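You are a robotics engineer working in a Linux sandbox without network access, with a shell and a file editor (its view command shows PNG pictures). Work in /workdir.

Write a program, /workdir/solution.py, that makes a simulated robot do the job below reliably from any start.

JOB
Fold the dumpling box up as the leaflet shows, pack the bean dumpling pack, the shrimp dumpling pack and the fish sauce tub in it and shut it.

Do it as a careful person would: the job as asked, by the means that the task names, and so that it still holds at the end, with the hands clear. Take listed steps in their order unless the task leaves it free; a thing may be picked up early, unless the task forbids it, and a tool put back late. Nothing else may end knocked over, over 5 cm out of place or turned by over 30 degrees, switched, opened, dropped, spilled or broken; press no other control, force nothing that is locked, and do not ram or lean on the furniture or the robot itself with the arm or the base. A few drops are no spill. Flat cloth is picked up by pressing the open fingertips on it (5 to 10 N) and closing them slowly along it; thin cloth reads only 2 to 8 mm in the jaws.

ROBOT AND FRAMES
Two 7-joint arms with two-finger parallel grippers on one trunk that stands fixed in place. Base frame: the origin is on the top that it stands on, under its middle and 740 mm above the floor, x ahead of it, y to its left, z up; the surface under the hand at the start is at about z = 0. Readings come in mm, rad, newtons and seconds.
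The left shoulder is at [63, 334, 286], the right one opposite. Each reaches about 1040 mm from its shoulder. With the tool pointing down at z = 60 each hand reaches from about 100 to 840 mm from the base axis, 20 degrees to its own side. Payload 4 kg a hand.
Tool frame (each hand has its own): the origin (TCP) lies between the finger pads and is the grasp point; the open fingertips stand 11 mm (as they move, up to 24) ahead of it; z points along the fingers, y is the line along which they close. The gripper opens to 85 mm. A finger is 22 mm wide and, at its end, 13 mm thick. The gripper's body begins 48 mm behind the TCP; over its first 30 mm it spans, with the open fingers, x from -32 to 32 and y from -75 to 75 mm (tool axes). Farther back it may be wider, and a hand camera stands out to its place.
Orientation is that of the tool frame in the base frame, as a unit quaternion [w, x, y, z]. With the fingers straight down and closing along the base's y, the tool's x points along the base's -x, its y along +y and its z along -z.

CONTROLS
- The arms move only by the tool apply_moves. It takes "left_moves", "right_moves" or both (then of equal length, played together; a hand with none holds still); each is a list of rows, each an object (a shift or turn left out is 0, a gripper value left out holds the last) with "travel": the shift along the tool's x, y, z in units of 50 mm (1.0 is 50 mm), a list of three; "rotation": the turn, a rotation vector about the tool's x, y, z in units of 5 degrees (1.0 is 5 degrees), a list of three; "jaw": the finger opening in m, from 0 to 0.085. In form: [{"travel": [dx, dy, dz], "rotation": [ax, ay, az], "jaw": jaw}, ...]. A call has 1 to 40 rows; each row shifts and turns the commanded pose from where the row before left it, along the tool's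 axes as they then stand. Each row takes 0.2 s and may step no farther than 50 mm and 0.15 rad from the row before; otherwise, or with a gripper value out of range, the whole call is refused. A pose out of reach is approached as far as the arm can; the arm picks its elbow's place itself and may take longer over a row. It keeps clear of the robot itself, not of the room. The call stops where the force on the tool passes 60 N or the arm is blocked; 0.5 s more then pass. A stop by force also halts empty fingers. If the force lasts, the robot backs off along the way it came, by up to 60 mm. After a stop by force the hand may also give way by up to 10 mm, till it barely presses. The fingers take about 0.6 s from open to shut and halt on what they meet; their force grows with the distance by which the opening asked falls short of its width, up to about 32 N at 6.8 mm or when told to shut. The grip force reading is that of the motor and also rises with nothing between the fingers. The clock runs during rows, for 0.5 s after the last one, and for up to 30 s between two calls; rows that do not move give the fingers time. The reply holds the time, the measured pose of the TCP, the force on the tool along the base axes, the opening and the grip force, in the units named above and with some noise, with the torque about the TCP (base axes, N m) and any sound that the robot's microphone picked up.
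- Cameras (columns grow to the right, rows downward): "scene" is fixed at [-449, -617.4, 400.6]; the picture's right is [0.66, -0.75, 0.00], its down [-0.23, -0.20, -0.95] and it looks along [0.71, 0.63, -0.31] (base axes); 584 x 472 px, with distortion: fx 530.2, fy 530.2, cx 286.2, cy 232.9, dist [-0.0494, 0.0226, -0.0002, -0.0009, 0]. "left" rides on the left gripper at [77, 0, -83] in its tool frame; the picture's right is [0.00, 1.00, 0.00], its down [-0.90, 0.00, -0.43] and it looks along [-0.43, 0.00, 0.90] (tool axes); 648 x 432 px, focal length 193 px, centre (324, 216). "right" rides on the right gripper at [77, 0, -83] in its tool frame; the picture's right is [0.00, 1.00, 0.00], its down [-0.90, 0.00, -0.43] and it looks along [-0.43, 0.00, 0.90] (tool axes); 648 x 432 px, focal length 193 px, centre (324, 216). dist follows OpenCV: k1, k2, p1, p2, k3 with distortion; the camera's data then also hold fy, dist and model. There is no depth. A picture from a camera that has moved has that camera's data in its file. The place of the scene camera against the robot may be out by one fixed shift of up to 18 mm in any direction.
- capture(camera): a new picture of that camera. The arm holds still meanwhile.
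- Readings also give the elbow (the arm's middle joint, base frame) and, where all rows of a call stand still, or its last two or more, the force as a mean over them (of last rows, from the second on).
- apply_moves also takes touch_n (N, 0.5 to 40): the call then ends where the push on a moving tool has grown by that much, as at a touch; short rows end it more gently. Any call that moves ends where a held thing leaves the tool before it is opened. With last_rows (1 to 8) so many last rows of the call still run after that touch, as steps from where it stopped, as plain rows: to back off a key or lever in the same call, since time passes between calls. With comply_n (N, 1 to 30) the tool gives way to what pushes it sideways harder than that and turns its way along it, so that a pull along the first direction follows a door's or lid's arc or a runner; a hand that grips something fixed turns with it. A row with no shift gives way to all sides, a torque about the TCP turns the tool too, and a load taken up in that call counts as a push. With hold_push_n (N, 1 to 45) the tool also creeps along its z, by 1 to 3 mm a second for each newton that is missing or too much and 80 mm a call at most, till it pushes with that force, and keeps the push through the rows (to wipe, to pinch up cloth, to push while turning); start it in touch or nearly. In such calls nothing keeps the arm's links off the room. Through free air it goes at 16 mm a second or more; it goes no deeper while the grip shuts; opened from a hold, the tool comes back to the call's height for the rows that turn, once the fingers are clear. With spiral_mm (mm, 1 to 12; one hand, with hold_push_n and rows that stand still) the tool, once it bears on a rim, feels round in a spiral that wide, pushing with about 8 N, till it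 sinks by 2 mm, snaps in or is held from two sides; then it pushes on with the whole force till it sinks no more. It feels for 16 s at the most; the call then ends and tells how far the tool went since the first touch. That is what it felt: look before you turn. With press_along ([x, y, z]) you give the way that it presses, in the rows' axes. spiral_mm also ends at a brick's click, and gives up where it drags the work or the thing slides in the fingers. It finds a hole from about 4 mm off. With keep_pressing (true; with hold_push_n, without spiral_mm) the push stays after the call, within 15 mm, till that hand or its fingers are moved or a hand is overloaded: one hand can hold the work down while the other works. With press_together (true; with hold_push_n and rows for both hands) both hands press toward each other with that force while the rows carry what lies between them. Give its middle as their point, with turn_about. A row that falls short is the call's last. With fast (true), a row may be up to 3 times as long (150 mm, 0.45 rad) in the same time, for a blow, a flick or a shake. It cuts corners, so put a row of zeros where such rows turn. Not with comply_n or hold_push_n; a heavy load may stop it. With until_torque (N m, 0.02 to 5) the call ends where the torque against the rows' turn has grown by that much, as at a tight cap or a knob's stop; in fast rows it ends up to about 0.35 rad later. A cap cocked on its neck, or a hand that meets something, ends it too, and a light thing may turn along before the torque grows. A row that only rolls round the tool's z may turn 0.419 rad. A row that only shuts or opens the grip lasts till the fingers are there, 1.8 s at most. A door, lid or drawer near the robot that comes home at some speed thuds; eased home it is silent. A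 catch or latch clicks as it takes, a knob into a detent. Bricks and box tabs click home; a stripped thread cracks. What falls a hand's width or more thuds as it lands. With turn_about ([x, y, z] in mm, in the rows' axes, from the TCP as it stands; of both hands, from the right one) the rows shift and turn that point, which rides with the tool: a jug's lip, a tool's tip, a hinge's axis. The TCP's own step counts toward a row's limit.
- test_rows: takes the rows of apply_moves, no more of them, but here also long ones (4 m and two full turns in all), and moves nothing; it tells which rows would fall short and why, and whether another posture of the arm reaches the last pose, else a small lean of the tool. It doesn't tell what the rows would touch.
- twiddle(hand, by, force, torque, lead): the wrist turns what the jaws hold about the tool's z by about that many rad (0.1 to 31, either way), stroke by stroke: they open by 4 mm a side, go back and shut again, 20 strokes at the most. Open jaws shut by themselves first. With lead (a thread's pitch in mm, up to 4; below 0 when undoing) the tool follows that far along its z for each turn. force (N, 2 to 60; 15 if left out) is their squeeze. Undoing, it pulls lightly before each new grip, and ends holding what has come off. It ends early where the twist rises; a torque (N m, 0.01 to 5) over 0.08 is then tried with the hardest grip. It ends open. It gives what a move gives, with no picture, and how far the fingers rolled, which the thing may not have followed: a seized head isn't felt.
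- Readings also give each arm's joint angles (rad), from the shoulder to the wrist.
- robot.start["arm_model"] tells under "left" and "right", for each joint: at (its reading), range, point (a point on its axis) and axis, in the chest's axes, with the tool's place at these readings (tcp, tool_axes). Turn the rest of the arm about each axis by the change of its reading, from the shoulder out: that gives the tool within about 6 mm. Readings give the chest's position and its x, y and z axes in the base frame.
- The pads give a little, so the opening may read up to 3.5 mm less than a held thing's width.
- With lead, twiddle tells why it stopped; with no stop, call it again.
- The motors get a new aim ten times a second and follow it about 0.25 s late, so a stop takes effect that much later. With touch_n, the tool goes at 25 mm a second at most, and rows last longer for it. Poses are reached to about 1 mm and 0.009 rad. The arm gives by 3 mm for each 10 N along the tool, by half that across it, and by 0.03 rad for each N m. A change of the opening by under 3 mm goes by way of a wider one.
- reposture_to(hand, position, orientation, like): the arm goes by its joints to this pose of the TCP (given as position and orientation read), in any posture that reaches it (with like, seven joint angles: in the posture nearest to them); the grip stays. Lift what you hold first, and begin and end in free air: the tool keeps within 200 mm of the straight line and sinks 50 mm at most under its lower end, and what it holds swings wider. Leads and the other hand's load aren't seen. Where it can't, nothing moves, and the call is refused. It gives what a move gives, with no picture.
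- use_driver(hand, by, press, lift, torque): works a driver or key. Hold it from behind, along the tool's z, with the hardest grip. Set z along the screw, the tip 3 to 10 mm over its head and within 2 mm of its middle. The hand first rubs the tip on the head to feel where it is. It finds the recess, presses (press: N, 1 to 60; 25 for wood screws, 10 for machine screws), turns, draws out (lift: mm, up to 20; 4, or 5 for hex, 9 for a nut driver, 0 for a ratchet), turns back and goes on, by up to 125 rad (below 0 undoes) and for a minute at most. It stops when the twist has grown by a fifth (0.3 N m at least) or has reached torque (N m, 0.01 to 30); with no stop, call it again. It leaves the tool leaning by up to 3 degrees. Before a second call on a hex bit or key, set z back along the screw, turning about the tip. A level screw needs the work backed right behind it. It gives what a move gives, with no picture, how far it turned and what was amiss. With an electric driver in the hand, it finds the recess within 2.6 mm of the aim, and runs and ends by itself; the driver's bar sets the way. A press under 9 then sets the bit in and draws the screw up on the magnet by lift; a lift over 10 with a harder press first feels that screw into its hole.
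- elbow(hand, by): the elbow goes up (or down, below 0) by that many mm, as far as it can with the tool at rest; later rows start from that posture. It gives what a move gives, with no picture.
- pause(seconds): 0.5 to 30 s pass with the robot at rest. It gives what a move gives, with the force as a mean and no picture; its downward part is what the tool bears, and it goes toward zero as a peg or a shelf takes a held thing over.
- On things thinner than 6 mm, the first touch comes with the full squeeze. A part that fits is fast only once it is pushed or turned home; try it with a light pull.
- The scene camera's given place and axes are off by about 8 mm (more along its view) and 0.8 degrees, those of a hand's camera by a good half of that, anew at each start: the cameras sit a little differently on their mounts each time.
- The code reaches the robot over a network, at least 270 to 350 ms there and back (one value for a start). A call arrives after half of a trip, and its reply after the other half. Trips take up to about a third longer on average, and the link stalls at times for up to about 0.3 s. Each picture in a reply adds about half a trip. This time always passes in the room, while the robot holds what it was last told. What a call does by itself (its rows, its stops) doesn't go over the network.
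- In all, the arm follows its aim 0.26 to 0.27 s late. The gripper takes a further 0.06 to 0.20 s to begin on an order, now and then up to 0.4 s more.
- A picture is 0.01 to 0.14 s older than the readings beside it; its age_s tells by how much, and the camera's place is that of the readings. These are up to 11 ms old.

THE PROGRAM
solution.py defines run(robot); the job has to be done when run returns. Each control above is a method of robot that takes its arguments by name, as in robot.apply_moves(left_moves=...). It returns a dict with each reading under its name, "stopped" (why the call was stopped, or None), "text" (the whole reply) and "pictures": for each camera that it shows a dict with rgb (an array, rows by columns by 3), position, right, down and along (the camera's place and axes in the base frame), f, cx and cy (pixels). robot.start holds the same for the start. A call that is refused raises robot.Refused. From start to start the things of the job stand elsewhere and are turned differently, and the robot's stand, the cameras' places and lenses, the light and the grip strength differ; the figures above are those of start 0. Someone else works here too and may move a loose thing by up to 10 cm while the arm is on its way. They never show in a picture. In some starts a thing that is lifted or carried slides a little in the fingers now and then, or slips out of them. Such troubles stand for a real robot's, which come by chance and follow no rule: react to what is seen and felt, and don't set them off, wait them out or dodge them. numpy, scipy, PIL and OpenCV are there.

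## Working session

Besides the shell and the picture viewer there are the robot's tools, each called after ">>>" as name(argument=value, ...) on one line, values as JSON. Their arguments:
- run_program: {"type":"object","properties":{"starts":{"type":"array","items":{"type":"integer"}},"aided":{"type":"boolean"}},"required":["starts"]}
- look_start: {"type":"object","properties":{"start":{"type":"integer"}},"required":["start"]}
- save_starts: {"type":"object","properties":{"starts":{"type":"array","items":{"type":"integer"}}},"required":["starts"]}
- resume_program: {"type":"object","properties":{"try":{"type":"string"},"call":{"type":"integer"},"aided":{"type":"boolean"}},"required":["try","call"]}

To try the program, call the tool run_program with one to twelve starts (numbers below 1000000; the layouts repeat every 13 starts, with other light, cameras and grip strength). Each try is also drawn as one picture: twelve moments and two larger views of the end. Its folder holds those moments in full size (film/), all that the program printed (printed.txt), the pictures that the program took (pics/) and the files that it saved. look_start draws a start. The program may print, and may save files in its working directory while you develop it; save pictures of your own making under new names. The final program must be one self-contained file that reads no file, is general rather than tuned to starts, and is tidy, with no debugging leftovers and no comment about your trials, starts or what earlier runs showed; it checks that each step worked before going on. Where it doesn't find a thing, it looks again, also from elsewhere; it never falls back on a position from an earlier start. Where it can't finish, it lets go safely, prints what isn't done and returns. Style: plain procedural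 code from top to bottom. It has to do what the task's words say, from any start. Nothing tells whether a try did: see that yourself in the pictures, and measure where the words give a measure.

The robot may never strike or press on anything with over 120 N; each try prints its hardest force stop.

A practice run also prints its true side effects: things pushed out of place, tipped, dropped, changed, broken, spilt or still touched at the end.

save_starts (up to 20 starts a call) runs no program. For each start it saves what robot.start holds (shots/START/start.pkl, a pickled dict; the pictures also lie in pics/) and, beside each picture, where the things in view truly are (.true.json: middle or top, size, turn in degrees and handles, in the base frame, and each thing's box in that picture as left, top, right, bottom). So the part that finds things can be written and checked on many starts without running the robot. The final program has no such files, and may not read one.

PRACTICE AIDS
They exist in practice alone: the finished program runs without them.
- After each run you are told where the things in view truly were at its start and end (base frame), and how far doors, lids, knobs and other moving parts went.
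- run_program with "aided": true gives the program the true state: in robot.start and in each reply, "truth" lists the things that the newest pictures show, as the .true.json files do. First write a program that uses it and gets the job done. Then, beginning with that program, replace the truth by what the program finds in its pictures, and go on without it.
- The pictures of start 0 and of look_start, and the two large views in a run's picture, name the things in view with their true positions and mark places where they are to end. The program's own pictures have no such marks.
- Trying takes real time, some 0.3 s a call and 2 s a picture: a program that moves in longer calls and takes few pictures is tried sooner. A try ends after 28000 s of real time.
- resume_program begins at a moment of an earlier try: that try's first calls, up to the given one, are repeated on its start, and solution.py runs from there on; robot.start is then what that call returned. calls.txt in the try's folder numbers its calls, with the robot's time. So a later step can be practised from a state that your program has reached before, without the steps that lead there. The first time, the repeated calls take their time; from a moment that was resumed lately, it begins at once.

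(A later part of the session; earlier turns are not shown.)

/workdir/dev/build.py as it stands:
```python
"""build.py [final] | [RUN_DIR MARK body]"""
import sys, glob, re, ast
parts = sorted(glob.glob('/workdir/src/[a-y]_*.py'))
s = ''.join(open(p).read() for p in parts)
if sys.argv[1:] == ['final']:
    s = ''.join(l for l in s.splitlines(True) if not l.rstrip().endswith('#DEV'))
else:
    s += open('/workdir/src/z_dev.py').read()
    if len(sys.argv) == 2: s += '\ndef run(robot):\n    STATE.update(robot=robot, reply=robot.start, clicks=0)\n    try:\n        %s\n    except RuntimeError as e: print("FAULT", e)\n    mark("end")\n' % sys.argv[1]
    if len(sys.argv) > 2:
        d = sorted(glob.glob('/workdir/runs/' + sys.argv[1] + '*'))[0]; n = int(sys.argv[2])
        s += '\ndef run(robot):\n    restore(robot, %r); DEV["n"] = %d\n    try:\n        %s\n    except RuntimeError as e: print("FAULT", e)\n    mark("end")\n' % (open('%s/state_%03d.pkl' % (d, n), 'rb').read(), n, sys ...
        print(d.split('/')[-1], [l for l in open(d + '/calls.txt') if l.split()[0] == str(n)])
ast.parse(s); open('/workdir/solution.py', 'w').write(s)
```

```bash
cd /workdir && cat src/d_fold.py
```

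```text
# ---------------------------------------------------------------- getting ready

def get_ready():
    """Brings both hands up into their working posture."""
    for hand, y in (('right', -160), ('left', 150)):
        AIM[hand] = measured(hand)
        go(hand, np.r_[300, min(AIM[hand][1], y), 310, AIM[hand][3:]], jaw=85)
    take_posture('right', vec(270, -330, 320, -180, 0, 0))
    take_posture('left', vec(280, 150, 280, 180, 0, 0))


def find_blank():
    """Looks at the blank from three sides, which also tells how the camera sits on its mount."""
    faces = box_faces(FOLDS)
    for height in (230, 270):
        views = []
        for x, y, spin in ((250, 190, 180), (230, 130, 90), (290, 200, 0)):
            go('left', vec(x, y, height, spin, 0, 0))
            views.append(look())
        guess = search(views[0], faces, vec(150, 190, 0), (144, 144, 60), (16, 16, 10))
        BOX[:], share = fit(views, faces, fit(views[:1], faces, guess)[0], calibrate=True)
        trace('blank', BOX, share, MOUNT)  #DEV
        if share > 0.6:
            return
        MOUNT[:] = 0
    raise RuntimeError('the blank was not found')


def feel_wall():
    go('left', vec(350, 190, 210, 0, -25, 0), jaw=0)
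    require(not shift('left', x=200, step=10, touch_n=3), 'no wall was found behind the table')
    pose = measured('left')
    STATE['wall'] = (pose[:3] + axes(pose) @ [-11, 0, TIP])[0]
    trace('wall', STATE['wall'])  #DEV
    go('left', vec(330, 190, 230, 0, -10, 0), jaw=85)


def find_box(pose):
    """Updates the box's place from that pose of the left hand, or from nearby, and gives the view."""
    for offset in ((0, 0, 0), (0, 20, 30), (-20, -20, 50)):
        go('left', moved(pose, *offset), jaw=85)
        view = look()
        place = spot_box(view, BOX)
        trace('box', place)  #DEV
        if place is not None:
            BOX[:] = place
            return view
    raise RuntimeError('the box was lost from sight')


def look_at_blank():
    return find_box(vec(STATE['wall'] - 190, 360, 240, 270, 0, 0))


def look_at_box():
    return find_box(vec(STATE['wall'] - 135, BOX[1] + 60, 240, 270, 0, 0))


def drag_blank():
    """Slides the blank square to the wall: first away from the leaflet, then till it nearly touches the wall.

    It follows the fingers' twist only in part and only while it slides, so it is slid to and fro where it is askew.
    """
    goal = vec(STATE['wall'] - 152, 275)
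    for attempt in range(8):
        look_at_blank()
        miss = goal - at(150, 0, 0)[:2]
        if abs(miss[0]) < 5 + attempt and abs(miss[1]) < 12 and abs(BOX[2]) < 2 + attempt:
            return
        go('left', vec(STATE['wall'] - 190, 480, 240, 270, 0, 0))
        go('right', [at(150, -20, AIM['right'][2], -180), at(150, 0, 100, -180)], jaw=85)
        press('right', at(150, 0, 13, -180), 14)
        start, end = AIM['right'], goal + np.clip(0.15 * miss, -3, 3)
        spots = [start[:2], vec(min(start[0], end[0]), end[1]), end] + [end - [60, 0], end] * round(abs(BOX[2]) / 8)
        gone = np.cumsum(np.linalg.norm(np.diff(spots, axis=0), axis=1))
        spins = np.interp(gone, [0, gone[-1]], [start[3], -180 - np.clip(0.6 * BOX[2], -8, 8)])
        go('right', [np.r_[spot, start[2], spin, 0, 0] for spot, spin in zip(spots[1:], spins)], step=20)
        shift('right', z=30)
        go('right', vec(STATE['wall'] - 250, 140, 150, -180, 0, 0))
    raise RuntimeError('the blank could not be brought to the wall')


# ---------------------------------------------------------------- folding the tray

def lift_flap(hand, crease, out, length, spin, lean, last):
    """Folds a flat flap up to the last angle.

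    The finger's side first carries the flap's edge up by friction, which leaves it a little open. Then the finger goes
    under it and sweeps it over.
    """
    inward = np.r_[-turn(BOX[2]) @ out, 0]
    edge, table = 0, abs(12 * sin(lean))

    def on_arc(angle, push=0, rise=0, radius=length):
        u, v = crease + vec(*out) * (radius * cos(angle) + 11 + edge - push)
        return tip_at(u, v, table + radius * sin(angle) + rise, spin, -out[1] * lean, out[0] * lean)

    go(hand, on_arc(0, -7, 50), jaw=0)
    for _ in range(3):
        go(hand, on_arc(0, -7, 10))
        go(hand, on_arc(0, -7), step=5, rest=0)
        bear(hand, (0, 0, -1), 2.5, 0.5, 8)
        table += AIM[hand][2] - on_arc(0)[2]
        go(hand, on_arc(0), step=4, rest=0)
        bear(hand, inward, 7.5, 3.5)
        edge -= (measured(hand) - on_arc(0))[:3] @ inward
        go(hand, [on_arc(angle, 4.5) for angle in range(0, 31, 5)], step=6, rest=3)
        carried = -force(hand) @ inward > 3
        go(hand, on_arc(30, -15), step=10, rest=0)
        if carried:
            break
        edge = 0
    go(hand, [on_arc(0, -8, 1), on_arc(8, 3, -0.11 * length)], step=10, rest=0)
    go(hand, [on_arc(angle, 3, -0.135 * length) for angle in range(10, 65, 5)], step=6, rest=0)
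    go(hand, [on_arc(angle, 0, 1, 0.75 * length) for angle in np.linspace(80, last, 9)], step=8)
    back = [on_arc(angle, 0, 4, 0.75 * length) for angle in np.linspace(last - 15, 90, 4)]
    go(hand, back + [on_arc(90, -15, 40)], step=15, rest=0)


def crease_back_ear(side):
    """Lays a back ear right over, so that it stays upright, while the other hand holds the back wall down."""
    for _ in range(3):
        if side == 'right':
            go('right', at(70, -150, 90, -270, -15))
            go('left', at(110, 60, 100, 180, 20, 10), jaw=0)
            press('left', tip_at(92, 40, 6, 180, 20, 10), 20)
            lift_flap('right', (80, -83.3), (0, -1), 48, -270, -15, 180)
            shift('left', z=70)
        else:
            go('left', at(95, 150, 100, 270, 20))
            go('right', at(85, -35, 110, -270, 0, -8), jaw=0)
            press('right', tip_at(85, -30, 3, -270, 0, -8), 20)
            lift_flap('left', (76, 83.3), (0, 1), 48, 270, -20, 180)
            shift('right', z=90)
        shift('left', z=60, rest=0)
        go('right', at(40, -150, 150, -225))
        FOLDS[side + ' back ear'] = 90
        view = look_at_blank()
        if panel_angle(view if side == 'left' else look(side), side + ' back ear', range(0, 91, 15)) > 50:
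            return
        drag_blank()
    raise RuntimeError(f'the {side} back ear would not stay up')


def crease_back_ears():
    crease_back_ear('right')
    crease_back_ear('left')


def raise_back_wall():
    """Turns the back wall up by its right ear and sets it against the wall, where the left hand holds the box down."""
    for _ in range(3):
        go('right', [at(90, -70, 120, -180, 15), at(106, -80, 76, -180, 24)], jaw=30)
        go('right', at(91, -82.5, 33, -180, 27))
        grip('right', 0)
        if gap('right') > 1:
            break
        go('right', backed(AIM['right'], 100), jaw=30)
        look_at_blank()
    require(gap('right') > 1, 'the right back ear could not be gripped')
    go('left', vec(STATE['wall'] - 160, 500, 240, 270, 0, 0))
    start, way = BOX.copy(), []
    for angle in np.linspace(5, 90, 18):
        x = min(STATE['wall'] - 64 + angle / 10 - 235 * cos(angle), start[0] + 4 * angle)
        BOX[:] = x, np.interp(angle, [5, 50], [start[1], 305]), np.interp(angle, [0, 40], [start[2], 0])
        u, z = turn(angle) @ [37.5, 32] + [53.5, 1 + angle / 60]
        way.append(at(u, -82.5, z, -180, 27 - angle))
    go('right', way, step=10)
    FOLDS['back wall'] = 90
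    look_at_box()
    go('left', [at(-70, 110, 200, 360, 0, 15), tip_at(-10, 30, 90, 360, -5, 26)], jaw=0)
    press('left', tip_at(-10, 12, 7, 360, -5, 26), 6)
    grip('right', 25)
    go('right', [at(5, -88, 100, -180, -50), at(-90, -130, 150, -180, -15)], step=25)
    floor = backed(AIM['left'], -TIP)[2] - 2.5
    go('left', [tip_at(-10, 12, floor, 360, -7, 13), tip_at(10, 12, floor, 360, -7, 13)], step=8)
    BOX[0] = STATE['wall'] - 54


def front_wall_pose(hand, u=-54.5, v=55, z=52, lean=8):
    return at(u, SIGN[hand] * v, z, SIGN[hand] * 270, -1.5, SIGN[hand] * lean)


def raise_front_wall():
    """Folds the front wall past upright. By it the right hand takes the box to where both arms reach it well."""
    bear('left', (0, 0, -1), 18, 3)
    approach = [at(-120, -110, 150, spin, 0, -10) for spin in (0, -270)] + [front_wall_pose('right', -70, 88, 125, 20)]
    for _ in range(3):
        go('right', at(-140, -62, 130, 0, 0, -15))
        lift_flap('right', (-53.5, -62), (-1, 0), 68, 0, 22, 124)
        go('right', approach, jaw=60)
        go('right', front_wall_pose('right', -70, 62, 57, 20))
        go('right', front_wall_pose('right', -54.5, 62, 58, 20), jaw=0, step=4, rest=4)
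        if gap('right') > 1:
            break
        go('right', approach[::-1], jaw=30)
    require(gap('right') > 1, 'the front wall did not come up')
    bear('left', (0, 0, -1), 3, -4)
    leftward = 345 + 1.1 * (500 - STATE['wall']) - BOX[1]
    move({hand: moved(AIM[hand], y=leftward) for hand in SIGN}, step=12)
    BOX[1] += leftward
    bear('right', (1, 0, 0), 7, 3, 16)
    go('left', backed(AIM['left'], 130))
    FOLDS['front wall'] = 90
    look_at_box()


def turn_front_ear(hand):
    """Sweeps a front ear right round with the open jaws and pinches it to the front wall; it then stays turned in."""
    go(hand, front_wall_pose(hand, -105, 115, 120), jaw=40)
    go(hand, front_wall_pose(hand, -105, 115))
    go(hand, [front_wall_pose(hand, u, v) for u, v in ((-85, 115), (-65, 110), (-54.5, 97), (-54.5, 57))], step=12)
    grip(hand, 0)
    require(gap(hand) > 3.5, f'the {hand} front ear did not turn in')
    go(hand, front_wall_pose(hand, -50.5, 57))
    FOLDS[hand + ' front ear'] = 100


def hold_front_wall(hand):
    go(hand, [at(-100, SIGN[hand] * 160, 130, spin) for spin in (AIM[hand][3], SIGN[hand] * 270)]
       + [front_wall_pose(hand, v=65, z=120)], jaw=30)
    go(hand, front_wall_pose(hand))
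    grip(hand, 0)
    require(gap(hand) > 1, 'the front wall could not be gripped')
    go(hand, front_wall_pose(hand, -50.5))


def let_go(hand):
    shift(hand, x=-3.5, rest=0)
    grip(hand, 40)
    go(hand, backed(AIM[hand], 75))


def raise_side_wall(hand):
    """The other hand tips the box, so that a finger gets under the side strip and can sweep it upright.

    The box stands a little off the wall meanwhile, so that the lid's wing leans back, out of the strip's way.
    """
    s, holder, spin = SIGN[hand], OTHER[hand], FORWARD[hand]
    level = AIM[holder]

    def tipped(angle):
        v, z = turn(angle) @ [85.5 + s * (level[1] - BOX[1]), level[2]]
        return vec(level[0] - 3, BOX[1] + s * (v - 85.5), z, level[3], level[4], level[5] - s * angle)

    def under(angle, back=0):
        lean, radius = np.interp(angle, [50, 88], [26, 18]), np.interp(angle, [40, 88], [100, 122])
        u = np.interp(angle, [45, 88], [-39.5, -35.5]) - 11 * cos(lean) - back
        return tip_at(u, s * (99.5 + radius * cos(angle)), radius * sin(angle) - 20.5 - 11 * sin(lean),
                      spin, -lean, np.interp(angle, [40, 75], [8 * (s > 0), 0]))

    go(hand, [at(-100, s * 160, 130, AIM[hand][3]), at(-100, s * 160, 130, spin)], jaw=0)
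    go(holder, [tipped(0), tipped(5), tipped(10)], step=8, rest=1)
    go(hand, [under(35, 35), under(19, 25)])
    go(hand, under(19), step=10, rest=1)
    move({hand: [under(25), under(31)], holder: [tipped(5), tipped(0)]}, step=8, rest=1)
    for back in (2, 6, 10):
        move({hand: under(36, back), holder: moved(level, x=-3 - back, z=-1.5)}, rest=0)
        go(hand, [under(angle, back) for angle in range(40, 89, 8)], step=14)
        if np.linalg.norm(force(hand)) < 6:
            move({hand: under(88), holder: moved(level, z=-1)}, step=5, rest=0)
            return
        go(hand, [under(angle, back) for angle in (72, 56, 40)], step=14, rest=0)
    raise RuntimeError(f'the {hand} side wall did not come up')


def astride(hand, outer_pad, z, jaw, tilt=0):
    """The jaws across a side wall, with the tip of the outer pad so far out and at that height."""
    v, z = vec(outer_pad, z) + turn(-tilt) @ [-jaw / 2, 0]
    return tip_at(3, SIGN[hand] * v, z, FORWARD[hand], -18, SIGN[hand] * tilt, jaw=jaw)


def roll_inner_wall(hand):
    """One finger keeps the wall upright while the other rolls the strip over the ears and down inside."""
    go(hand, [astride(hand, v, z, 0) for v, z in ((85, 108), (65, 100), (61, 88), (64, 77))], step=10, rest=1)
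    grip(hand, 64)
    stages = [(64, [(99, 77, 64), (101, 54, 64, 20)]), (60, [(88, 54, 60, 20), (88, 44, 60)]),
              (46, [(89, 38, 46)]), (34, [(89, 30, 34)]), (20, [(88, 26, 20)]), (4, [(84, 28, 4)])]
    for jaw, spots in stages:
        go(hand, [astride(hand, *spot) for spot in spots], jaw=jaw, step=6)
        if force(hand)[2] > (7 if jaw > 50 else 15):
            return False
    return gap(hand) > 5


def seat_tabs(hand):
    """Strokes the doubled wall downward between the fingers, more firmly each time, till both tabs have clicked."""
    for jaw in (4, 3, 2):
        go(hand, astride(hand, 82 + jaw / 2, 8, jaw), step=4, rest=3)
        if STATE['clicks'] >= 2:
            return True
        grip(hand, 12)
        go(hand, astride(hand, 88, 30, 12))
        grip(hand, jaw - 1)
    return STATE['clicks'] >= 2


def fold_side(hand):
    raise_side_wall(hand)
    STATE['clicks'] = 0
    for _ in range(3):
        locked = roll_inner_wall(hand) and seat_tabs(hand)
        grip(hand, max(gap(hand), 30))
        shift(hand, z=150 - AIM[hand][2])
        trace('clicks', STATE['clicks'])  #DEV
        if locked:
            FOLDS.update({hand + ' wall': 90, hand + ' inner wall': 180, hand + ' front ear': 90})
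            return
        go(hand, [astride(hand, 185, z, 0) for z in (150, 45)], jaw=0)
        go(hand, [astride(hand, v, z, 0) for v, z in ((140, 45), (103, 58), (100, 80))], step=12, rest=0)
    raise RuntimeError(f'the {hand} side wall did not lock')


def fold_front_ears():
    turn_front_ear('left')
    let_go('right')
    turn_front_ear('right')
    let_go('right')


def fold_sides():
    fold_side('right')
    hold_front_wall('right')
    let_go('left')
    look_at_box()
    fold_side('left')
    let_go('right')
    look_at_box()
```

```bash
cd /workdir && cat src/f_shut.py src/y_run.py src/z_dev.py; cat dev/sum.py
```

```text
# ---------------------------------------------------------------- shutting

def steady_box(hand, lean):
    """Pinches the front wall from the side, so that the hand is out of the lid's way."""
    pose = tip_at(-53.5, SIGN[hand] * 48, 51, SIGN[hand] * 270, 0, SIGN[hand] * lean)
    go(hand, [at(-90, SIGN[hand] * 170, 200, spin) for spin in (AIM[hand][3], SIGN[hand] * 270)] + [backed(pose, 80)], jaw=40)
    go(hand, pose, step=20)
    grip(hand, 0)
    require(gap(hand) > 1, 'the front wall could not be gripped')


def release_box(hand):
    grip(hand, 30)
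    go(hand, backed(AIM[hand], 90), rest=0)


def slide_box(off_wall, *hands):
    forward = STATE['wall'] - 54 - off_wall - BOX[0]
    move({hand: moved(AIM[hand], x=forward) for hand in hands}, step=15)
    BOX[0] += forward


def crease_wing(hand):
    """Sweeps a wing forward and presses it flat on the lid, against the wall, so that it stays square to the lid."""
    s, holder = SIGN[hand], OTHER[hand]

    def behind(angle, off=0, z=108):
        normal, radius = vec(cos(angle), s * sin(angle), 0), np.interp(angle, [0, 180], [46, 32])
        hinge = vec(np.interp(angle, [0, 40], [68, 53.5]), s * 77.5, z)
        return touching(hinge + radius * vec(-sin(angle), s * cos(angle), 0) + (1 + off) * normal, normal,
                        FORWARD[hand], np.interp(angle, [60, 180], [-12, -25]), s * 23)

    beside = at(-60, s * 150, 210, FORWARD[hand])
    go(hand, [at(-60, s * 180, 210, AIM[hand][3]), beside], rest=0)
    FOLDS[hand + ' wing'] = 100
    for _ in range(3):
        slide_box(80, holder)
        go(hand, [moved(behind(0, 12, 190), y=s * 40), moved(behind(0, 12), y=s * 30)], jaw=0)
        go(hand, [behind(0, 10)] + [behind(angle) for angle in range(10, 91, 10)], step=10)
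        slide_box(-1, hand, holder)
        go(hand, [behind(angle) for angle in range(100, 171, 10)] + [behind(178, 2)], step=10, rest=0)
        bear(hand, (1, 0, 0), 6, 2, 8)
        go(hand, [behind(angle, 4) for angle in (160, 140, 120, 100)] + [behind(90, 30), behind(90, 40, 170)], step=20, rest=0)
        slide_box(0, holder)
        go(hand, beside, jaw=85)
        if panel_angle(look(hand), hand + ' wing', range(0, 101, 20)) > 50:
            return
    raise RuntimeError(f'the {hand} wing would not stay folded')


def crease_wings():
    go('right', [vec(300, -200, 330, -180, 0, 0), vec(STATE['wall'] - 170, BOX[1] - 190, 300, -225, 0, 0)], rest=0)
    go('left', at(-40, 180, 210, 300), rest=0)
    steady_box('right', 15)
    crease_wing('left')
    steady_box('left', 35)
    release_box('right')
    crease_wing('right')


def lid_spot(v, lid, along, tuck=0, down=0):
    """A spot so far along the lid and down the tuck flap, on their outside, when they stand at these angles."""
    u, z = vec(53.5, 68) + turn(lid) @ (vec(0, along) + turn(tuck) @ vec(1, down))
    return vec(u, v, z)


def on_lid(lid, off=0):
    normal = vec(cos(lid), 0, sin(lid))
    return touching(lid_spot(25, lid, 78) + off * normal, normal, 360, -16, 20)


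def on_tuck(lid, tuck, off=0):
    normal = vec(cos(lid + tuck), 0, sin(lid + tuck))
    return touching(lid_spot(-20, lid, 104.5, tuck, 48) + off * normal, normal, 0, np.interp(lid + tuck, [20, 98], [-12, -22]), -25)


def crease_tuck_flap():
    """Pinches the tuck flap and bends it forward, not so far that it loses the spring that will hold the lid."""
    def pinching(tuck, back=0, tilt=None):
        frame = rotation(0, 7 - tuck if tilt is None else tilt, 0) @ axes(vec(0, 0, 0, -90, 0, -28))
        return backed(pose_of(at(*lid_spot(-15, -7, 104.5, tuck, 34) + [8, 0, 0])[:3], frame, -90), TIP + back)

    slide_box(85, 'left')
    go('right', [at(-20, -170, 260, spin, 0, -15) for spin in (AIM['right'][3], -90)], rest=0)
    for jaw in (60, 85):
        go('right', pinching(15, 60, -20), jaw=jaw)
        go('right', pinching(15, 0, -20))
        go('right', pinching(22), jaw=0, rest=4)
        if gap('right') > 1:
            break
    require(gap('right') > 1, 'the tuck flap could not be gripped')
    go('right', [pinching(tuck) for tuck in range(25, 66, 5)], step=10)
    go('right', [pinching(tuck) for tuck in (50, 40, 28)], rest=0)
    grip('right', 30)
    go('right', pinching(28, 55), rest=0)


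def round_hinge(radius, elevation):
    """The right fingertips on a circle about the lid's hinge. Any card that lies inside it clears the front wall."""
    normal = vec(-cos(elevation), 0, sin(elevation))
    return touching(vec(53.5, -20, 68) + radius * normal, normal, 0, -22, -25)


def shut_lid():
    """One finger curls the tuck flap in behind the front wall while another brings the lid down."""
    go('right', [moved(on_tuck(-11, 31, 12), -10, -10, 45), on_tuck(-11, 31, 12)], jaw=0)
    go('right', [on_tuck(*angles) for angles in ((-7, 29), (12, 39), (21, 52), (22, 75))], step=8)
    slide_box(0, 'left', 'right')
    release_box('left')
    go('right', [round_hinge(112, 44), round_hinge(100, 42), round_hinge(98, 36), round_hinge(97, 30)], step=6)
    go('left', [at(-40, 190, 220, spin, 0, 20) for spin in (270, 360)] + [moved(on_lid(36, 6), y=50, z=60), on_lid(36, 6)], jaw=0)
    elevations = (25, 20, 15, 11)
    move({'left': [on_lid(66 - elevation) for elevation in elevations],
          'right': [round_hinge(97, elevation) for elevation in elevations]}, step=5)
    go('left', on_lid(68), step=3)
    shift('right', -60, -30, 10, rest=0)
    go('left', [on_lid(lid) for lid in (72, 78, 84, 88, 91)], step=4)
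    go('left', on_lid(85, 8), step=5, rest=0)
    go('left', backed(AIM['left'], 70), rest=0)
    go('right', at(-150, -190, 240, -45), rest=0)
    FOLDS.update({'lid': 90, 'tuck flap': 90})
    require(panel_angle(look_at_box(), 'lid', range(30, 91, 5)) >= 80, 'the lid did not stay shut')


# ---------------------------------------------------------------- the job

def withdraw():
    """Lowers an item that is still held, opens the jaws and draws both hands back."""
    for hand in SIGN:
        try:
            AIM[hand] = measured(hand)
            if gap(hand) > 35 and STATE['reply'][hand + '_grasp_force'] > 15:
                shift(hand, z=20 - AIM[hand][2], step=5, touch_n=3)
            grip(hand, min(gap(hand) + 20, 85))
            go(hand, moved(backed(AIM[hand], 50), z=40), step=10, touch_n=10)
        except (RuntimeError, STATE['robot'].Refused):
            print(f'The {hand} hand could not be drawn back.')


def run(robot):
    STATE.update(robot=robot, reply=robot.start, clicks=0)
    plan = [('find the blank and bring it to the wall', [get_ready, find_blank, feel_wall, clear_blank, drag_blank]),
            ('raise the back and front walls', [crease_back_ears, raise_back_wall, raise_front_wall, fold_front_ears]),
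            ('lock the side walls', [fold_sides]),
            ('pack the three items', [pack_items]),
            ('shut the lid', [crease_wings, crease_tuck_flap, shut_lid])]
    for number, (_, steps) in enumerate(plan):
        try:
            for step in steps:
                mark(step.__name__)  #DEV
                step()
        except (RuntimeError, robot.Refused) as fault:
            print(f'Stopped: {fault}. Not done:', '; '.join(name for name, _ in plan[number:]))
            mark('fault')  #DEV
            withdraw()
            return
    print('The box is folded, packed and shut.')


import pickle, inspect, os
np.set_printoptions(precision=1, suppress=True, linewidth=200)
DEV = {'n': 0, 'truth': {}, 'jaw': {'left': 85, 'right': 85}}
def log(*a): open('log.txt', 'a').write(' '.join(map(str, a)) + '\n')
def where(): return '/'.join(f.function for f in inspect.stack()[::-1] if f.filename == inspect.stack()[0].filename and f.function not in ('run', 'where', 'trace_call', 'call', 'move', 'go', 'shift', 'trace_picture', 'look', 'check_way', 'do_job', '<module>', '<listcomp>'))
def true_state(r):
    T = {t['name'].replace('dumpling box ', ''): t for t in r.get('truth') or []}
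    DEV['truth'].update(T); b = T.get('dumpling box')
    ab = lambda n: ''.join(w[0] for w in n.split())
    return ' '.join('%s=%.0f' % (ab(n), t['now']) for n, t in sorted(T.items()) if abs(t.get('now', 0)) > 1) + (' B%s y%.0f t%.0f' % (np.array(b['centre']), wrap(b['yaw'] + 90), b['tilt']) if b else '')
def note(r): return [l[:110] for l in r['text'].split('\n') if not l.startswith(('left_', 'right_', 'chest', 'clock', 'left joints', 'right joints', 'hardest', 'stops so'))] or ''
def trace_call(control):
    r = STATE['reply']; DEV['n'] += 1; out = []
    for h, p in DEV.pop('moving', {}).items():
        m = measured(h); j = np.degrees(r[h + '_joint angles']); d = SIGN[h] * (180 - j[6] - j[0] + j[2] - j[4] * cos(j[5])) - p[3]
        if abs(d) > 50 and not r['stopped']: log('SPIN', h, d, j)
        out.append('| %s %s e%s F%s g%.1f' % (h[0], np.r_[turn(-BOX[2]) @ (m[:2] - BOX[:2]), m[2]], (m - p)[:3], force(h), gap(h)) + (' ELB%s' % vec(*r[h + '_elbow']) if r[h + '_elbow'][0] > STATE.get('wall', 450) - 130 else ''))
    log('#%d t%.0f' % (DEV['n'], r['clock']), where(), true_state(r), *out, note(r))
def trace_picture(r):
    DEV['n'] += 1; true_state(r); its = [(n[:4], t['centre'], t['yaw'], t.get('tilt')) for t in r.get('truth') or [] for n in [t['name']] if n in ITEMS and 'pack' in where()]
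    pickle.dump((r, dict(FOLDS), BOX.copy(), MOUNT.copy(), where()), open('p%03d.pkl' % DEV['n'], 'wb'))
    log('#%d PIC' % DEV['n'], where(), *its)
def check_way(ways, poses, jaw):
    DEV['moving'] = dict(zip(ways, poses[-1]))
    for h, way in zip(ways, poses.transpose(1, 0, 2)):
        d = np.array([wrist_from_shoulder(h, p)[0] for p in way]); x = max(backed(p, 310)[0] for p in way); wall = STATE.get('wall', 450)
        if x > wall - 80 or d.min() < 262 or d.max() > 730: log('WRIST', where(), h, way[-1], 'x %.0f d %.0f..%.0f' % (x, d.min(), d.max()))
def trace(*a): log('  >>', *a)
def mark(name):
    keep = {k: v for k, v in STATE.items() if k not in ('robot', 'reply')}; keep['packed'] = list(PACKED)
    pickle.dump((keep, dict(AIM), BOX.copy(), dict(FOLDS), MOUNT.copy()), open('state_%03d.pkl' % DEV['n'], 'wb')); log('MARK', DEV['n'], name)
def restore(robot, path):
    keep, aim, box, folds, mount = pickle.loads(path)
    PACKED[:] = keep.pop('packed', [])
    STATE.update(keep, robot=robot, reply=robot.start, clicks=0); AIM.update(aim); BOX[:] = box; FOLDS.update(folds); MOUNT[:] = mount
    if 'left_position' not in robot.start: call('pause', seconds=0.5)
import sys,glob,re
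for d in sorted(glob.glob('/workdir/runs/%s_*'%sys.argv[1]),key=lambda d:int(d.split('start')[1])):
    L=open(d+'/log.txt').read().split('\n'); T='\n'.join(L)
    Fs=[(max(abs(float(x)) for x in m.split()),l.split()[0]+l.split()[2].split('/')[-1]) for l in L for m in re.findall(r'F\[([^\]]*)\]',l) if 'press' not in l and 'lift_flap' not in l and 'bear' not in l]
    last=[l for l in L if re.search(r' l=\d+',l)]
    lid=' '.join(re.findall(r' ((?:l|tf)=\d+)',last[-1])) if last else ''
    print(d.split('/')[-1],'L%d'%(int(d.split('start')[1])%13),open(d+'/printed.txt').read().strip()[:60].replace('The box is folded, packed and shut.','OK'),'|',lid,'| drags',len(re.findall(r'drag_blank/look_at_blank/find_box\n',T))-1,'ears',len(re.findall(r'angle \w+ back ear',T)),'clicks',re.findall(r'>> clicks (\d)',T),'seat',len(re.findall(r'seat_tabs/grip',T))//2,'slips',len(re.findall(r'(?:pack_item|pick_up|set_down).*held thing',T)),'picks',len(re.findall(r'PIC \S*pick_up',T)),'wings',len(re.findall(r'angle \w+ wing',T)),'F',[(round(f),n) for f,n in sorted(Fs)[-2:]],*set(re.findall(r'SPIN|WRIST (?!feel)\S+',T)))
```

```bash
cd /workdir && python3 dev/build.py && python3 dev/dry2.py 500 "fold_sides()" 2>&1 | tail -20; cat dev/dry2.py | head -60
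```

```text
['fold_sides:324', 'fold_side:304', 'seat_tabs:291'] {'r-mast': -21}
['fold_sides:324', 'fold_side:304', 'seat_tabs:294'] {'r-mast': -23}
['fold_sides:324', 'fold_side:304', 'seat_tabs:295'] {'r-mast': -23}
['fold_sides:324', 'fold_side:304', 'seat_tabs:296'] {'r-mast': -21}
['fold_sides:324', 'fold_side:304', 'seat_tabs:291'] {'r-mast': -21}
['fold_sides:324', 'fold_side:304', 'seat_tabs:294'] {'r-mast': -23}
['fold_sides:324', 'fold_side:304', 'seat_tabs:295'] {'r-mast': -23}
['fold_sides:324', 'fold_side:304', 'seat_tabs:296'] {'r-mast': -21}
['fold_sides:324', 'fold_side:305'] {'r-mast': -25}
['fold_sides:324', 'fold_side:306'] {'r-mast': -3}
['fold_sides:324', 'fold_side:311'] {'r-near': -31}
['fold_sides:324', 'fold_side:312'] {'r-mast': 0, 'r-near': -21}
Traceback (most recent call last):
  File "/workdir/dev/dry2.py", line 35, in <module>
    exec(sys.argv[2])
    ~~~~^^^^^^^^^^^^^
  File "<string>", line 1, in <module>
  File "d_fold.py", line 324, in fold_sides
  File "d_fold.py", line 313, in fold_side
RuntimeError: the right side wall did not lock
"""dry run: python3 dev/dry2.py WALL "body" -> prints moves with small clearance"""
import sys, glob, inspect
for f in sorted(glob.glob('/workdir/src/[a-y]_*.py')): exec(compile(open(f).read(), f.split('/')[-1], 'exec'))
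np.set_printoptions(precision=0, suppress=True, linewidth=200)
WALL = STATE['wall'] = float(sys.argv[1]); LEAF = [297, 69] if WALL > 470 else [246, 4]; LIM = 10
src = open('/workdir/dev/dry.py').read()
exec(src[src.index('def boxes'):src.index('LEAF = [285')]); exec(src[src.index('sys.path.insert'):src.index('def move(')])
JAW = {'left': 85, 'right': 85}; SEEN = set()
def move(ways, jaw=None, step=40, rest=2, **kw):
    ways = {h: np.vstack([AIM[h], w]) for h, w in ways.items()}; worst = {}
    for h in ways:
        if jaw is not None: JAW[h] = jaw
    for i in range(len(next(iter(ways.values()))) - 1):
        for t in (0.33, 0.67, 1):
            for h, w in ways.items(): AIM[h] = w[i] + t * (w[i+1] - w[i])
            for k, v in check(AIM).items():
                if k == 'hands' or k[0] in [h[0] for h in ways]: worst[k] = min(worst.get(k, 1e9), v)
    bad = {k: round(v) for k, v in worst.items() if v < (-20 if 'j7' in k else LIM) and not k.endswith('tab')}
    if bad: print([f'{f.function}:{f.lineno}' for f in inspect.stack() if f.filename[1] == '_' and f.filename[0] > 'c'][::-1], bad)
    return True
def take_posture(h, p): AIM[h] = p
def bear(h, d, n, first=0, most=8): shift(h, *vec(*d) * min(first, 3)); return n
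def nop(*a, **k): pass
trace = mark = look = nop
def find_box(pose):
    go("left", pose, jaw=85)
    if NEXT: BOX[:] = NEXT.pop(0)
NEXT = []
def panel_angle(*a): return 90
def gap(h): return 7
def measured(h): return AIM[h]
def force(h): return -3.5 * np.ones(3) * [1, -SIGN[h] , 0]
STATE['reply'] = {'text': 'click click'}; STATE['clicks'] = 2
AIM.update(left=vec(280, 150, 260, 180, 0, 0), right=vec(270, -330, 320, -180, 0, 0))
exec(sys.argv[2])
```

>>> run_program(starts=[27,28,29,30,31,32,33,34,35,36,37,38], aided=true)

```text
start 27: the program ran to its end; ended at 857 s after 327 calls; force stops 0; side effects: none; picture: runs/056_start27/film.png
truly, at the start (base frame, mm): dumpling box middle [123.0, 165.0, 1.0], turned -99.0 degrees; bean dumpling pack middle [178.0, -255.0, 9.0], turned 60.0 degrees; dumpling box inside top [127.0, 164.0, 2.0], turned -99.0 degrees; shrimp dumpling pack middle [78.0, -226.0, 9.0], turned 120.0 degrees; fish sauce tub middle [164.0, -104.0, 9.0], turned -105.0 degrees; leaflet middle [355.0, -289.0, 133.0], turned -95.0 degrees; dumpling box tuck flap middle [377.0, 126.0, 1.0], turned to -0.0 degrees (shut 90.0, open 0.0); dumpling box left lid wing middle [311.0, 240.0, 1.0], turned to 0.0 degrees (shut 90.0, open 0.0); dumpling box lid middle [295.0, 138.0, 1.0], turned to -0.0 degrees (shut 90.0, open 0.0); dumpling box right lid wing middle [280.0, 36.0, 1.0], turned to 0.0 degrees (shut 90.0, open 0.0); dumpling box back wall middle [209.0, 151.0, 1.0], turned to -0.0 degrees (shut 90.0, open 0.0); dumpling box left back ear middle [224.0, 258.0, 1.0], turned to 0.0 degrees (shut 90.0, open 0.0); dumpling box right back ear middle [191.0, 46.0, 1.0], turned to 0.0 degrees (shut 90.0, open 0.0); dumpling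 box left outer wall middle [141.0, 283.0, 1.0], turned to -0.0 degrees (shut 90.0, open 0.0); dumpling box left wall top middle [147.0, 319.0, 1.0], turned to 0.0 degrees (shut 90.0, open 0.0); dumpling box left inner wall middle [152.0, 355.0, 1.0], turned to 0.0 degrees (shut 90.0, open 0.0)
truly, at the end (base frame, mm): dumpling box left wall top middle [444.0, 430.0, 69.0], turned to 90.8 degrees (shut 90.0, open 0.0); dumpling box lid middle [446.0, 346.0, 68.0], turned to 90.8 degrees (shut 90.0, open 0.0); dumpling box left lid wing middle [445.0, 419.0, 43.0], turned to 99.5 degrees (shut 90.0, open 0.0); dumpling box tuck flap middle [393.0, 346.0, 37.0], turned to 88.8 degrees (shut 90.0, open 0.0); dumpling box front wall middle [391.0, 346.0, 35.0], turned to 89.8 degrees (shut 90.0, open 0.0); dumpling box left inner wall middle [444.0, 427.0, 36.0], turned to 88.6 degrees (shut 90.0, open 0.0); dumpling box left outer wall middle [444.0, 432.0, 35.0], turned to 89.6 degrees (shut 90.0, open 0.0); dumpling box right wall top middle [445.0, 262.0, 69.0], turned to 89.9 degrees (shut 90.0, open 0.0); dumpling box back wall middle [498.0, 347.0, 35.0], turned to 89.9 degrees (shut 90.0, open 0.0); dumpling box right lid wing middle [446.0, 271.0, 43.0], turned to 96.2 degrees (shut 90.0, open 0.0); dumpling box right inner wall middle [445.0, 265.0, 36.0], turned to 89.5 degrees (shut 90.0, open 0.0); dumpling box right outer wall middle [445.0, 260.0, 35.0], turned to 89.6 degrees (shut 90.0, open 0.0)
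truly, parts that move: dumpling box tuck flap turns from 90 (shut) to 0 (open) degrees: -0 at the start, -0 to 113.1 on the way, 88.8 at the end; dumpling box left lid wing turns from 90 (shut) to 0 (open) degrees: 0 at the start, 0 to 172 on the way, 99.5 at the end; dumpling box lid turns from 90 (shut) to 0 (open) degrees: -0 at the start, -2.2 to 90.8 on the way, 90.8 at the end; dumpling box right lid wing turns from 90 (shut) to 0 (open) degrees: 0 at the start, 0 to 172 on the way, 96.2 at the end; dumpling box back wall turns from 90 (shut) to 0 (open) degrees: -0 at the start, -0.1 to 90.1 on the way, 89.9 at the end; dumpling box left back ear turns from 90 (shut) to 0 (open) degrees: 0 at the start, 0 to 172 on the way, 89.5 at the end; dumpling box right back ear turns from 90 (shut) to 0 (open) degrees: 0 at the start, 0 to 172 on the way, 89.5 at the end; dumpling box left outer wall turns from 90 (shut) to 0 (open) degrees: -0 at the start, -0 to 90.4 on the way, 89.6 at the end
The box is folded, packed and shut.

start 28: the program ran to its end; ended at 849 s after 325 calls; force stops 0; side effects: none; picture: runs/056_start28/film.png
truly, at the start (base frame, mm): dumpling box middle [70.0, 164.0, 1.0], turned -109.0 degrees; bean dumpling pack middle [114.0, -64.0, 9.0], turned -71.0 degrees; shrimp dumpling pack middle [121.0, -166.0, 9.0], turned -157.0 degrees; fish sauce tub middle [9.0, -230.0, 9.0], turned -99.0 degrees; leaflet middle [343.0, -206.0, 133.0], turned -90.0 degrees; dumpling box left lid wing middle [268.0, 206.0, 1.0], turned to 0.0 degrees (shut 90.0, open 0.0); dumpling box tuck flap middle [314.0, 82.0, 1.0], turned to -0.0 degrees (shut 90.0, open 0.0); dumpling box lid middle [235.0, 109.0, 1.0], turned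 to -0.0 degrees (shut 90.0, open 0.0); dumpling box left back ear middle [186.0, 238.0, 1.0], turned to 0.0 degrees (shut 90.0, open 0.0); dumpling box back wall middle [153.0, 136.0, 1.0], turned to -0.0 degrees (shut 90.0, open 0.0); dumpling box right lid wing middle [203.0, 11.0, 1.0], turned to 0.0 degrees (shut 90.0, open 0.0); dumpling box left outer wall middle [108.0, 278.0, 1.0], turned to -0.0 degrees (shut 90.0, open 0.0); dumpling box left wall top middle [120.0, 312.0, 1.0], turned to 0.0 degrees (shut 90.0, open 0.0); dumpling box left inner wall middle [131.0, 346.0, 1.0], turned to 0.0 degrees (shut 90.0, open 0.0); dumpling box right back ear middle [117.0, 35.0, 1.0], turned to 0.0 degrees (shut 90.0, open 0.0); dumpling box left front ear middle [23.0, 293.0, 1.0], turned to -0.0 degrees (shut 90.0, open 0.0)
truly, at the end (base frame, mm): dumpling box middle [394.0, 400.0, 1.0], turned -89.0 degrees; dumpling box left wall top middle [392.0, 484.0, 69.0], turned to 90.4 degrees (shut 90.0, open 0.0); dumpling box lid middle [395.0, 400.0, 69.0], turned to 90.0 degrees (shut 90.0, open 0.0); dumpling box left lid wing middle [393.0, 472.0, 44.0], turned to 101.2 degrees (shut 90.0, open 0.0); dumpling box tuck flap middle [342.0, 399.0, 38.0], turned to 89.6 degrees (shut 90.0, open 0.0); dumpling box front wall middle [340.0, 399.0, 35.0], turned to 90.0 degrees (shut 90.0, open 0.0); dumpling box left inner wall middle [392.0, 481.0, 36.0], turned to 89.0 degrees (shut 90.0, open 0.0); dumpling box left outer wall middle [392.0, 486.0, 35.0], turned to 89.6 degrees (shut 90.0, open 0.0); dumpling box right wall top middle [395.0, 316.0, 69.0], turned to 88.1 degrees (shut 90.0, open 0.0); dumpling box right lid wing middle [396.0, 327.0, 44.0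], turned to 99.5 degrees (shut 90.0, open 0.0); dumpling box back wall middle [447.0, 401.0, 35.0], turned to 90.0 degrees (shut 90.0, open 0.0); dumpling box right inner wall middle [395.0, 319.0, 36.0], turned to 91.3 degrees (shut 90.0, open 0.0); dumpling box right outer wall middle [395.0, 314.0, 35.0], turned to 89.6 degrees (shut 90.0, open 0.0)
truly, parts that move: dumpling box left lid wing turns from 90 (shut) to 0 (open) degrees: 0 at the start, 0 to 172 on the way, 101.2 at the end; dumpling box tuck flap turns from 90 (shut) to 0 (open) degrees: -0 at the start, -0 to 113.1 on the way, 89.6 at the end; dumpling box lid turns from 90 (shut) to 0 (open) degrees: -0 at the start, -1.6 to 90 on the way, 90 at the end; dumpling box left back ear turns from 90 (shut) to 0 (open) degrees: 0 at the start, 0 to 172 on the way, 89.5 at the end; dumpling box back wall turns from 90 (shut) to 0 (open) degrees: -0 at the start, -0.1 to 90.3 on the way, 90 at the end; dumpling box right lid wing turns from 90 (shut) to 0 (open) degrees: 0 at the start, 0 to 172 on the way, 99.5 at the end; dumpling box left outer wall turns from 90 (shut) to 0 (open) degrees: -0 at the start, -0 to 90.4 on the way, 89.6 at the end; dumpling box left wall top turns from 90 (shut) to 0 (open) degrees: 0 at the start, 0 to 102.9 on the way, 90.4 at the end
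The box is folded, packed and shut.

start 29: the program ran to its end; ended at 1014 s after 379 calls; force stops 0; side effects: none; picture: runs/056_start29/film.png
truly, at the start (base frame, mm): dumpling box middle [93.0, 164.0, 1.0], turned -108.0 degrees; bean dumpling pack middle [168.0, -77.0, 9.0], turned 36.0 degrees; shrimp dumpling pack middle [79.0, -206.0, 9.0], turned -174.0 degrees; fish sauce tub middle [215.0, 63.0, 11.0], turned 164.0 degrees; leaflet middle [371.0, -208.0, 133.0], turned -92.0 degrees; dumpling box tuck flap middle [337.0, 84.0, 1.0], turned to 0.0 degrees (shut 90.0, open 0.0); dumpling box right lid wing middle [227.0, 12.0, 1.0], turned to 0.0 degrees (shut 90.0, open 0.0); dumpling box lid middle [258.0, 110.0, 1.0], turned to 0.0 degrees (shut 90.0, open 0.0); dumpling box left lid wing middle [291.0, 208.0, 1.0], turned to 0.0 degrees (shut 90.0, open 0.0); dumpling box right back ear middle [141.0, 36.0, 1.0], turned to 0.0 degrees (shut 90.0, open 0.0); dumpling box back wall middle [176.0, 137.0, 1.0], turned to -0.0 degrees (shut 90.0, open 0.0); dumpling box left back ear middle [208.0, 239.0, 1.0], turned to 0.0 degrees (shut 90.0, open 0.0); dumpling box right outer wall middle [56.0, 50.0, 1.0], turned to 0.0 degrees (shut 90.0, open 0.0); dumpling box right inner wall middle [33.0, -19.0, 1.0], turned to 0.0 degrees (shut 90.0, open 0.0); dumpling box left outer wall middle [130.0, 278.0, 1.0], turned to -0.0 degrees (shut 90.0, open 0.0); dumpling box left inner wall middle [152.0, 347.0, 1.0], turned to 0.0 degrees (shut 90.0, open 0.0)
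truly, at the end (base frame, mm): dumpling box left wall top middle [439.0, 431.0, 69.0], turned to 91.0 degrees (shut 90.0, open 0.0); dumpling box lid middle [444.0, 347.0, 69.0], turned to 90.5 degrees (shut 90.0, open 0.0); dumpling box left lid wing middle [440.0, 422.0, 44.0], turned to 96.2 degrees (shut 90.0, open 0.0); dumpling box tuck flap middle [391.0, 345.0, 39.0], turned to 89.0 degrees (shut 90.0, open 0.0); dumpling box front wall middle [387.0, 345.0, 35.0], turned to 89.4 degrees (shut 90.0, open 0.0); dumpling box left inner wall middle [439.0, 428.0, 36.0], turned to 88.3 degrees (shut 90.0, open 0.0); dumpling box left outer wall middle [438.0, 433.0, 35.0], turned to 89.6 degrees (shut 90.0, open 0.0); dumpling box right wall top middle [444.0, 263.0, 69.0], turned to 88.2 degrees (shut 90.0, open 0.0); dumpling box back wall middle [495.0, 349.0, 35.0], turned to 89.1 degrees (shut 90.0, open 0.0); dumpling box right lid wing middle [445.0, 274.0, 44.0], turned to 99.5 degrees (shut 90.0, open 0.0); dumpling box right inner wall middle [444.0, 266.0, 36.0], turned to 91.2 degrees (shut 90.0, open 0.0); dumpling box right outer wall middle [444.0, 261.0, 35.0], turned to 89.6 degrees (shut 90.0, open 0.0); leaflet middle [371.0, -208.0, 133.0], turned -92.0 degrees
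truly, parts that move: dumpling box tuck flap turns from 90 (shut) to 0 (open) degrees: 0 at the start, 0 to 113.1 on the way, 89 at the end; dumpling box right lid wing turns from 90 (shut) to 0 (open) degrees: 0 at the start, 0 to 172 on the way, 99.5 at the end; dumpling box lid turns from 90 (shut) to 0 (open) degrees: 0 at the start, -1.5 to 90.5 on the way, 90.5 at the end; dumpling box left lid wing turns from 90 (shut) to 0 (open) degrees: 0 at the start, 0 to 172 on the way, 96.2 at the end; dumpling box right back ear turns from 90 (shut) to 0 (open) degrees: 0 at the start, 0 to 172 on the way, 89.5 at the end; dumpling box back wall turns from 90 (shut) to 0 (open) degrees: -0 at the start, -0.1 to 90.1 on the way, 89.1 at the end; dumpling box left back ear turns from 90 (shut) to 0 (open) degrees: 0 at the start, 0 to 172 on the way, 89.5 at the end; dumpling box right outer wall turns from 90 (shut) to 0 (open) degrees: 0 at the start, 0 to 90.4 on the way, 89.6 at the end
The box is folded, packed and shut.

start 30: the program ran to its end; ended at 859 s after 326 calls; force stops 0; side effects: none; picture: runs/056_start30/film.png
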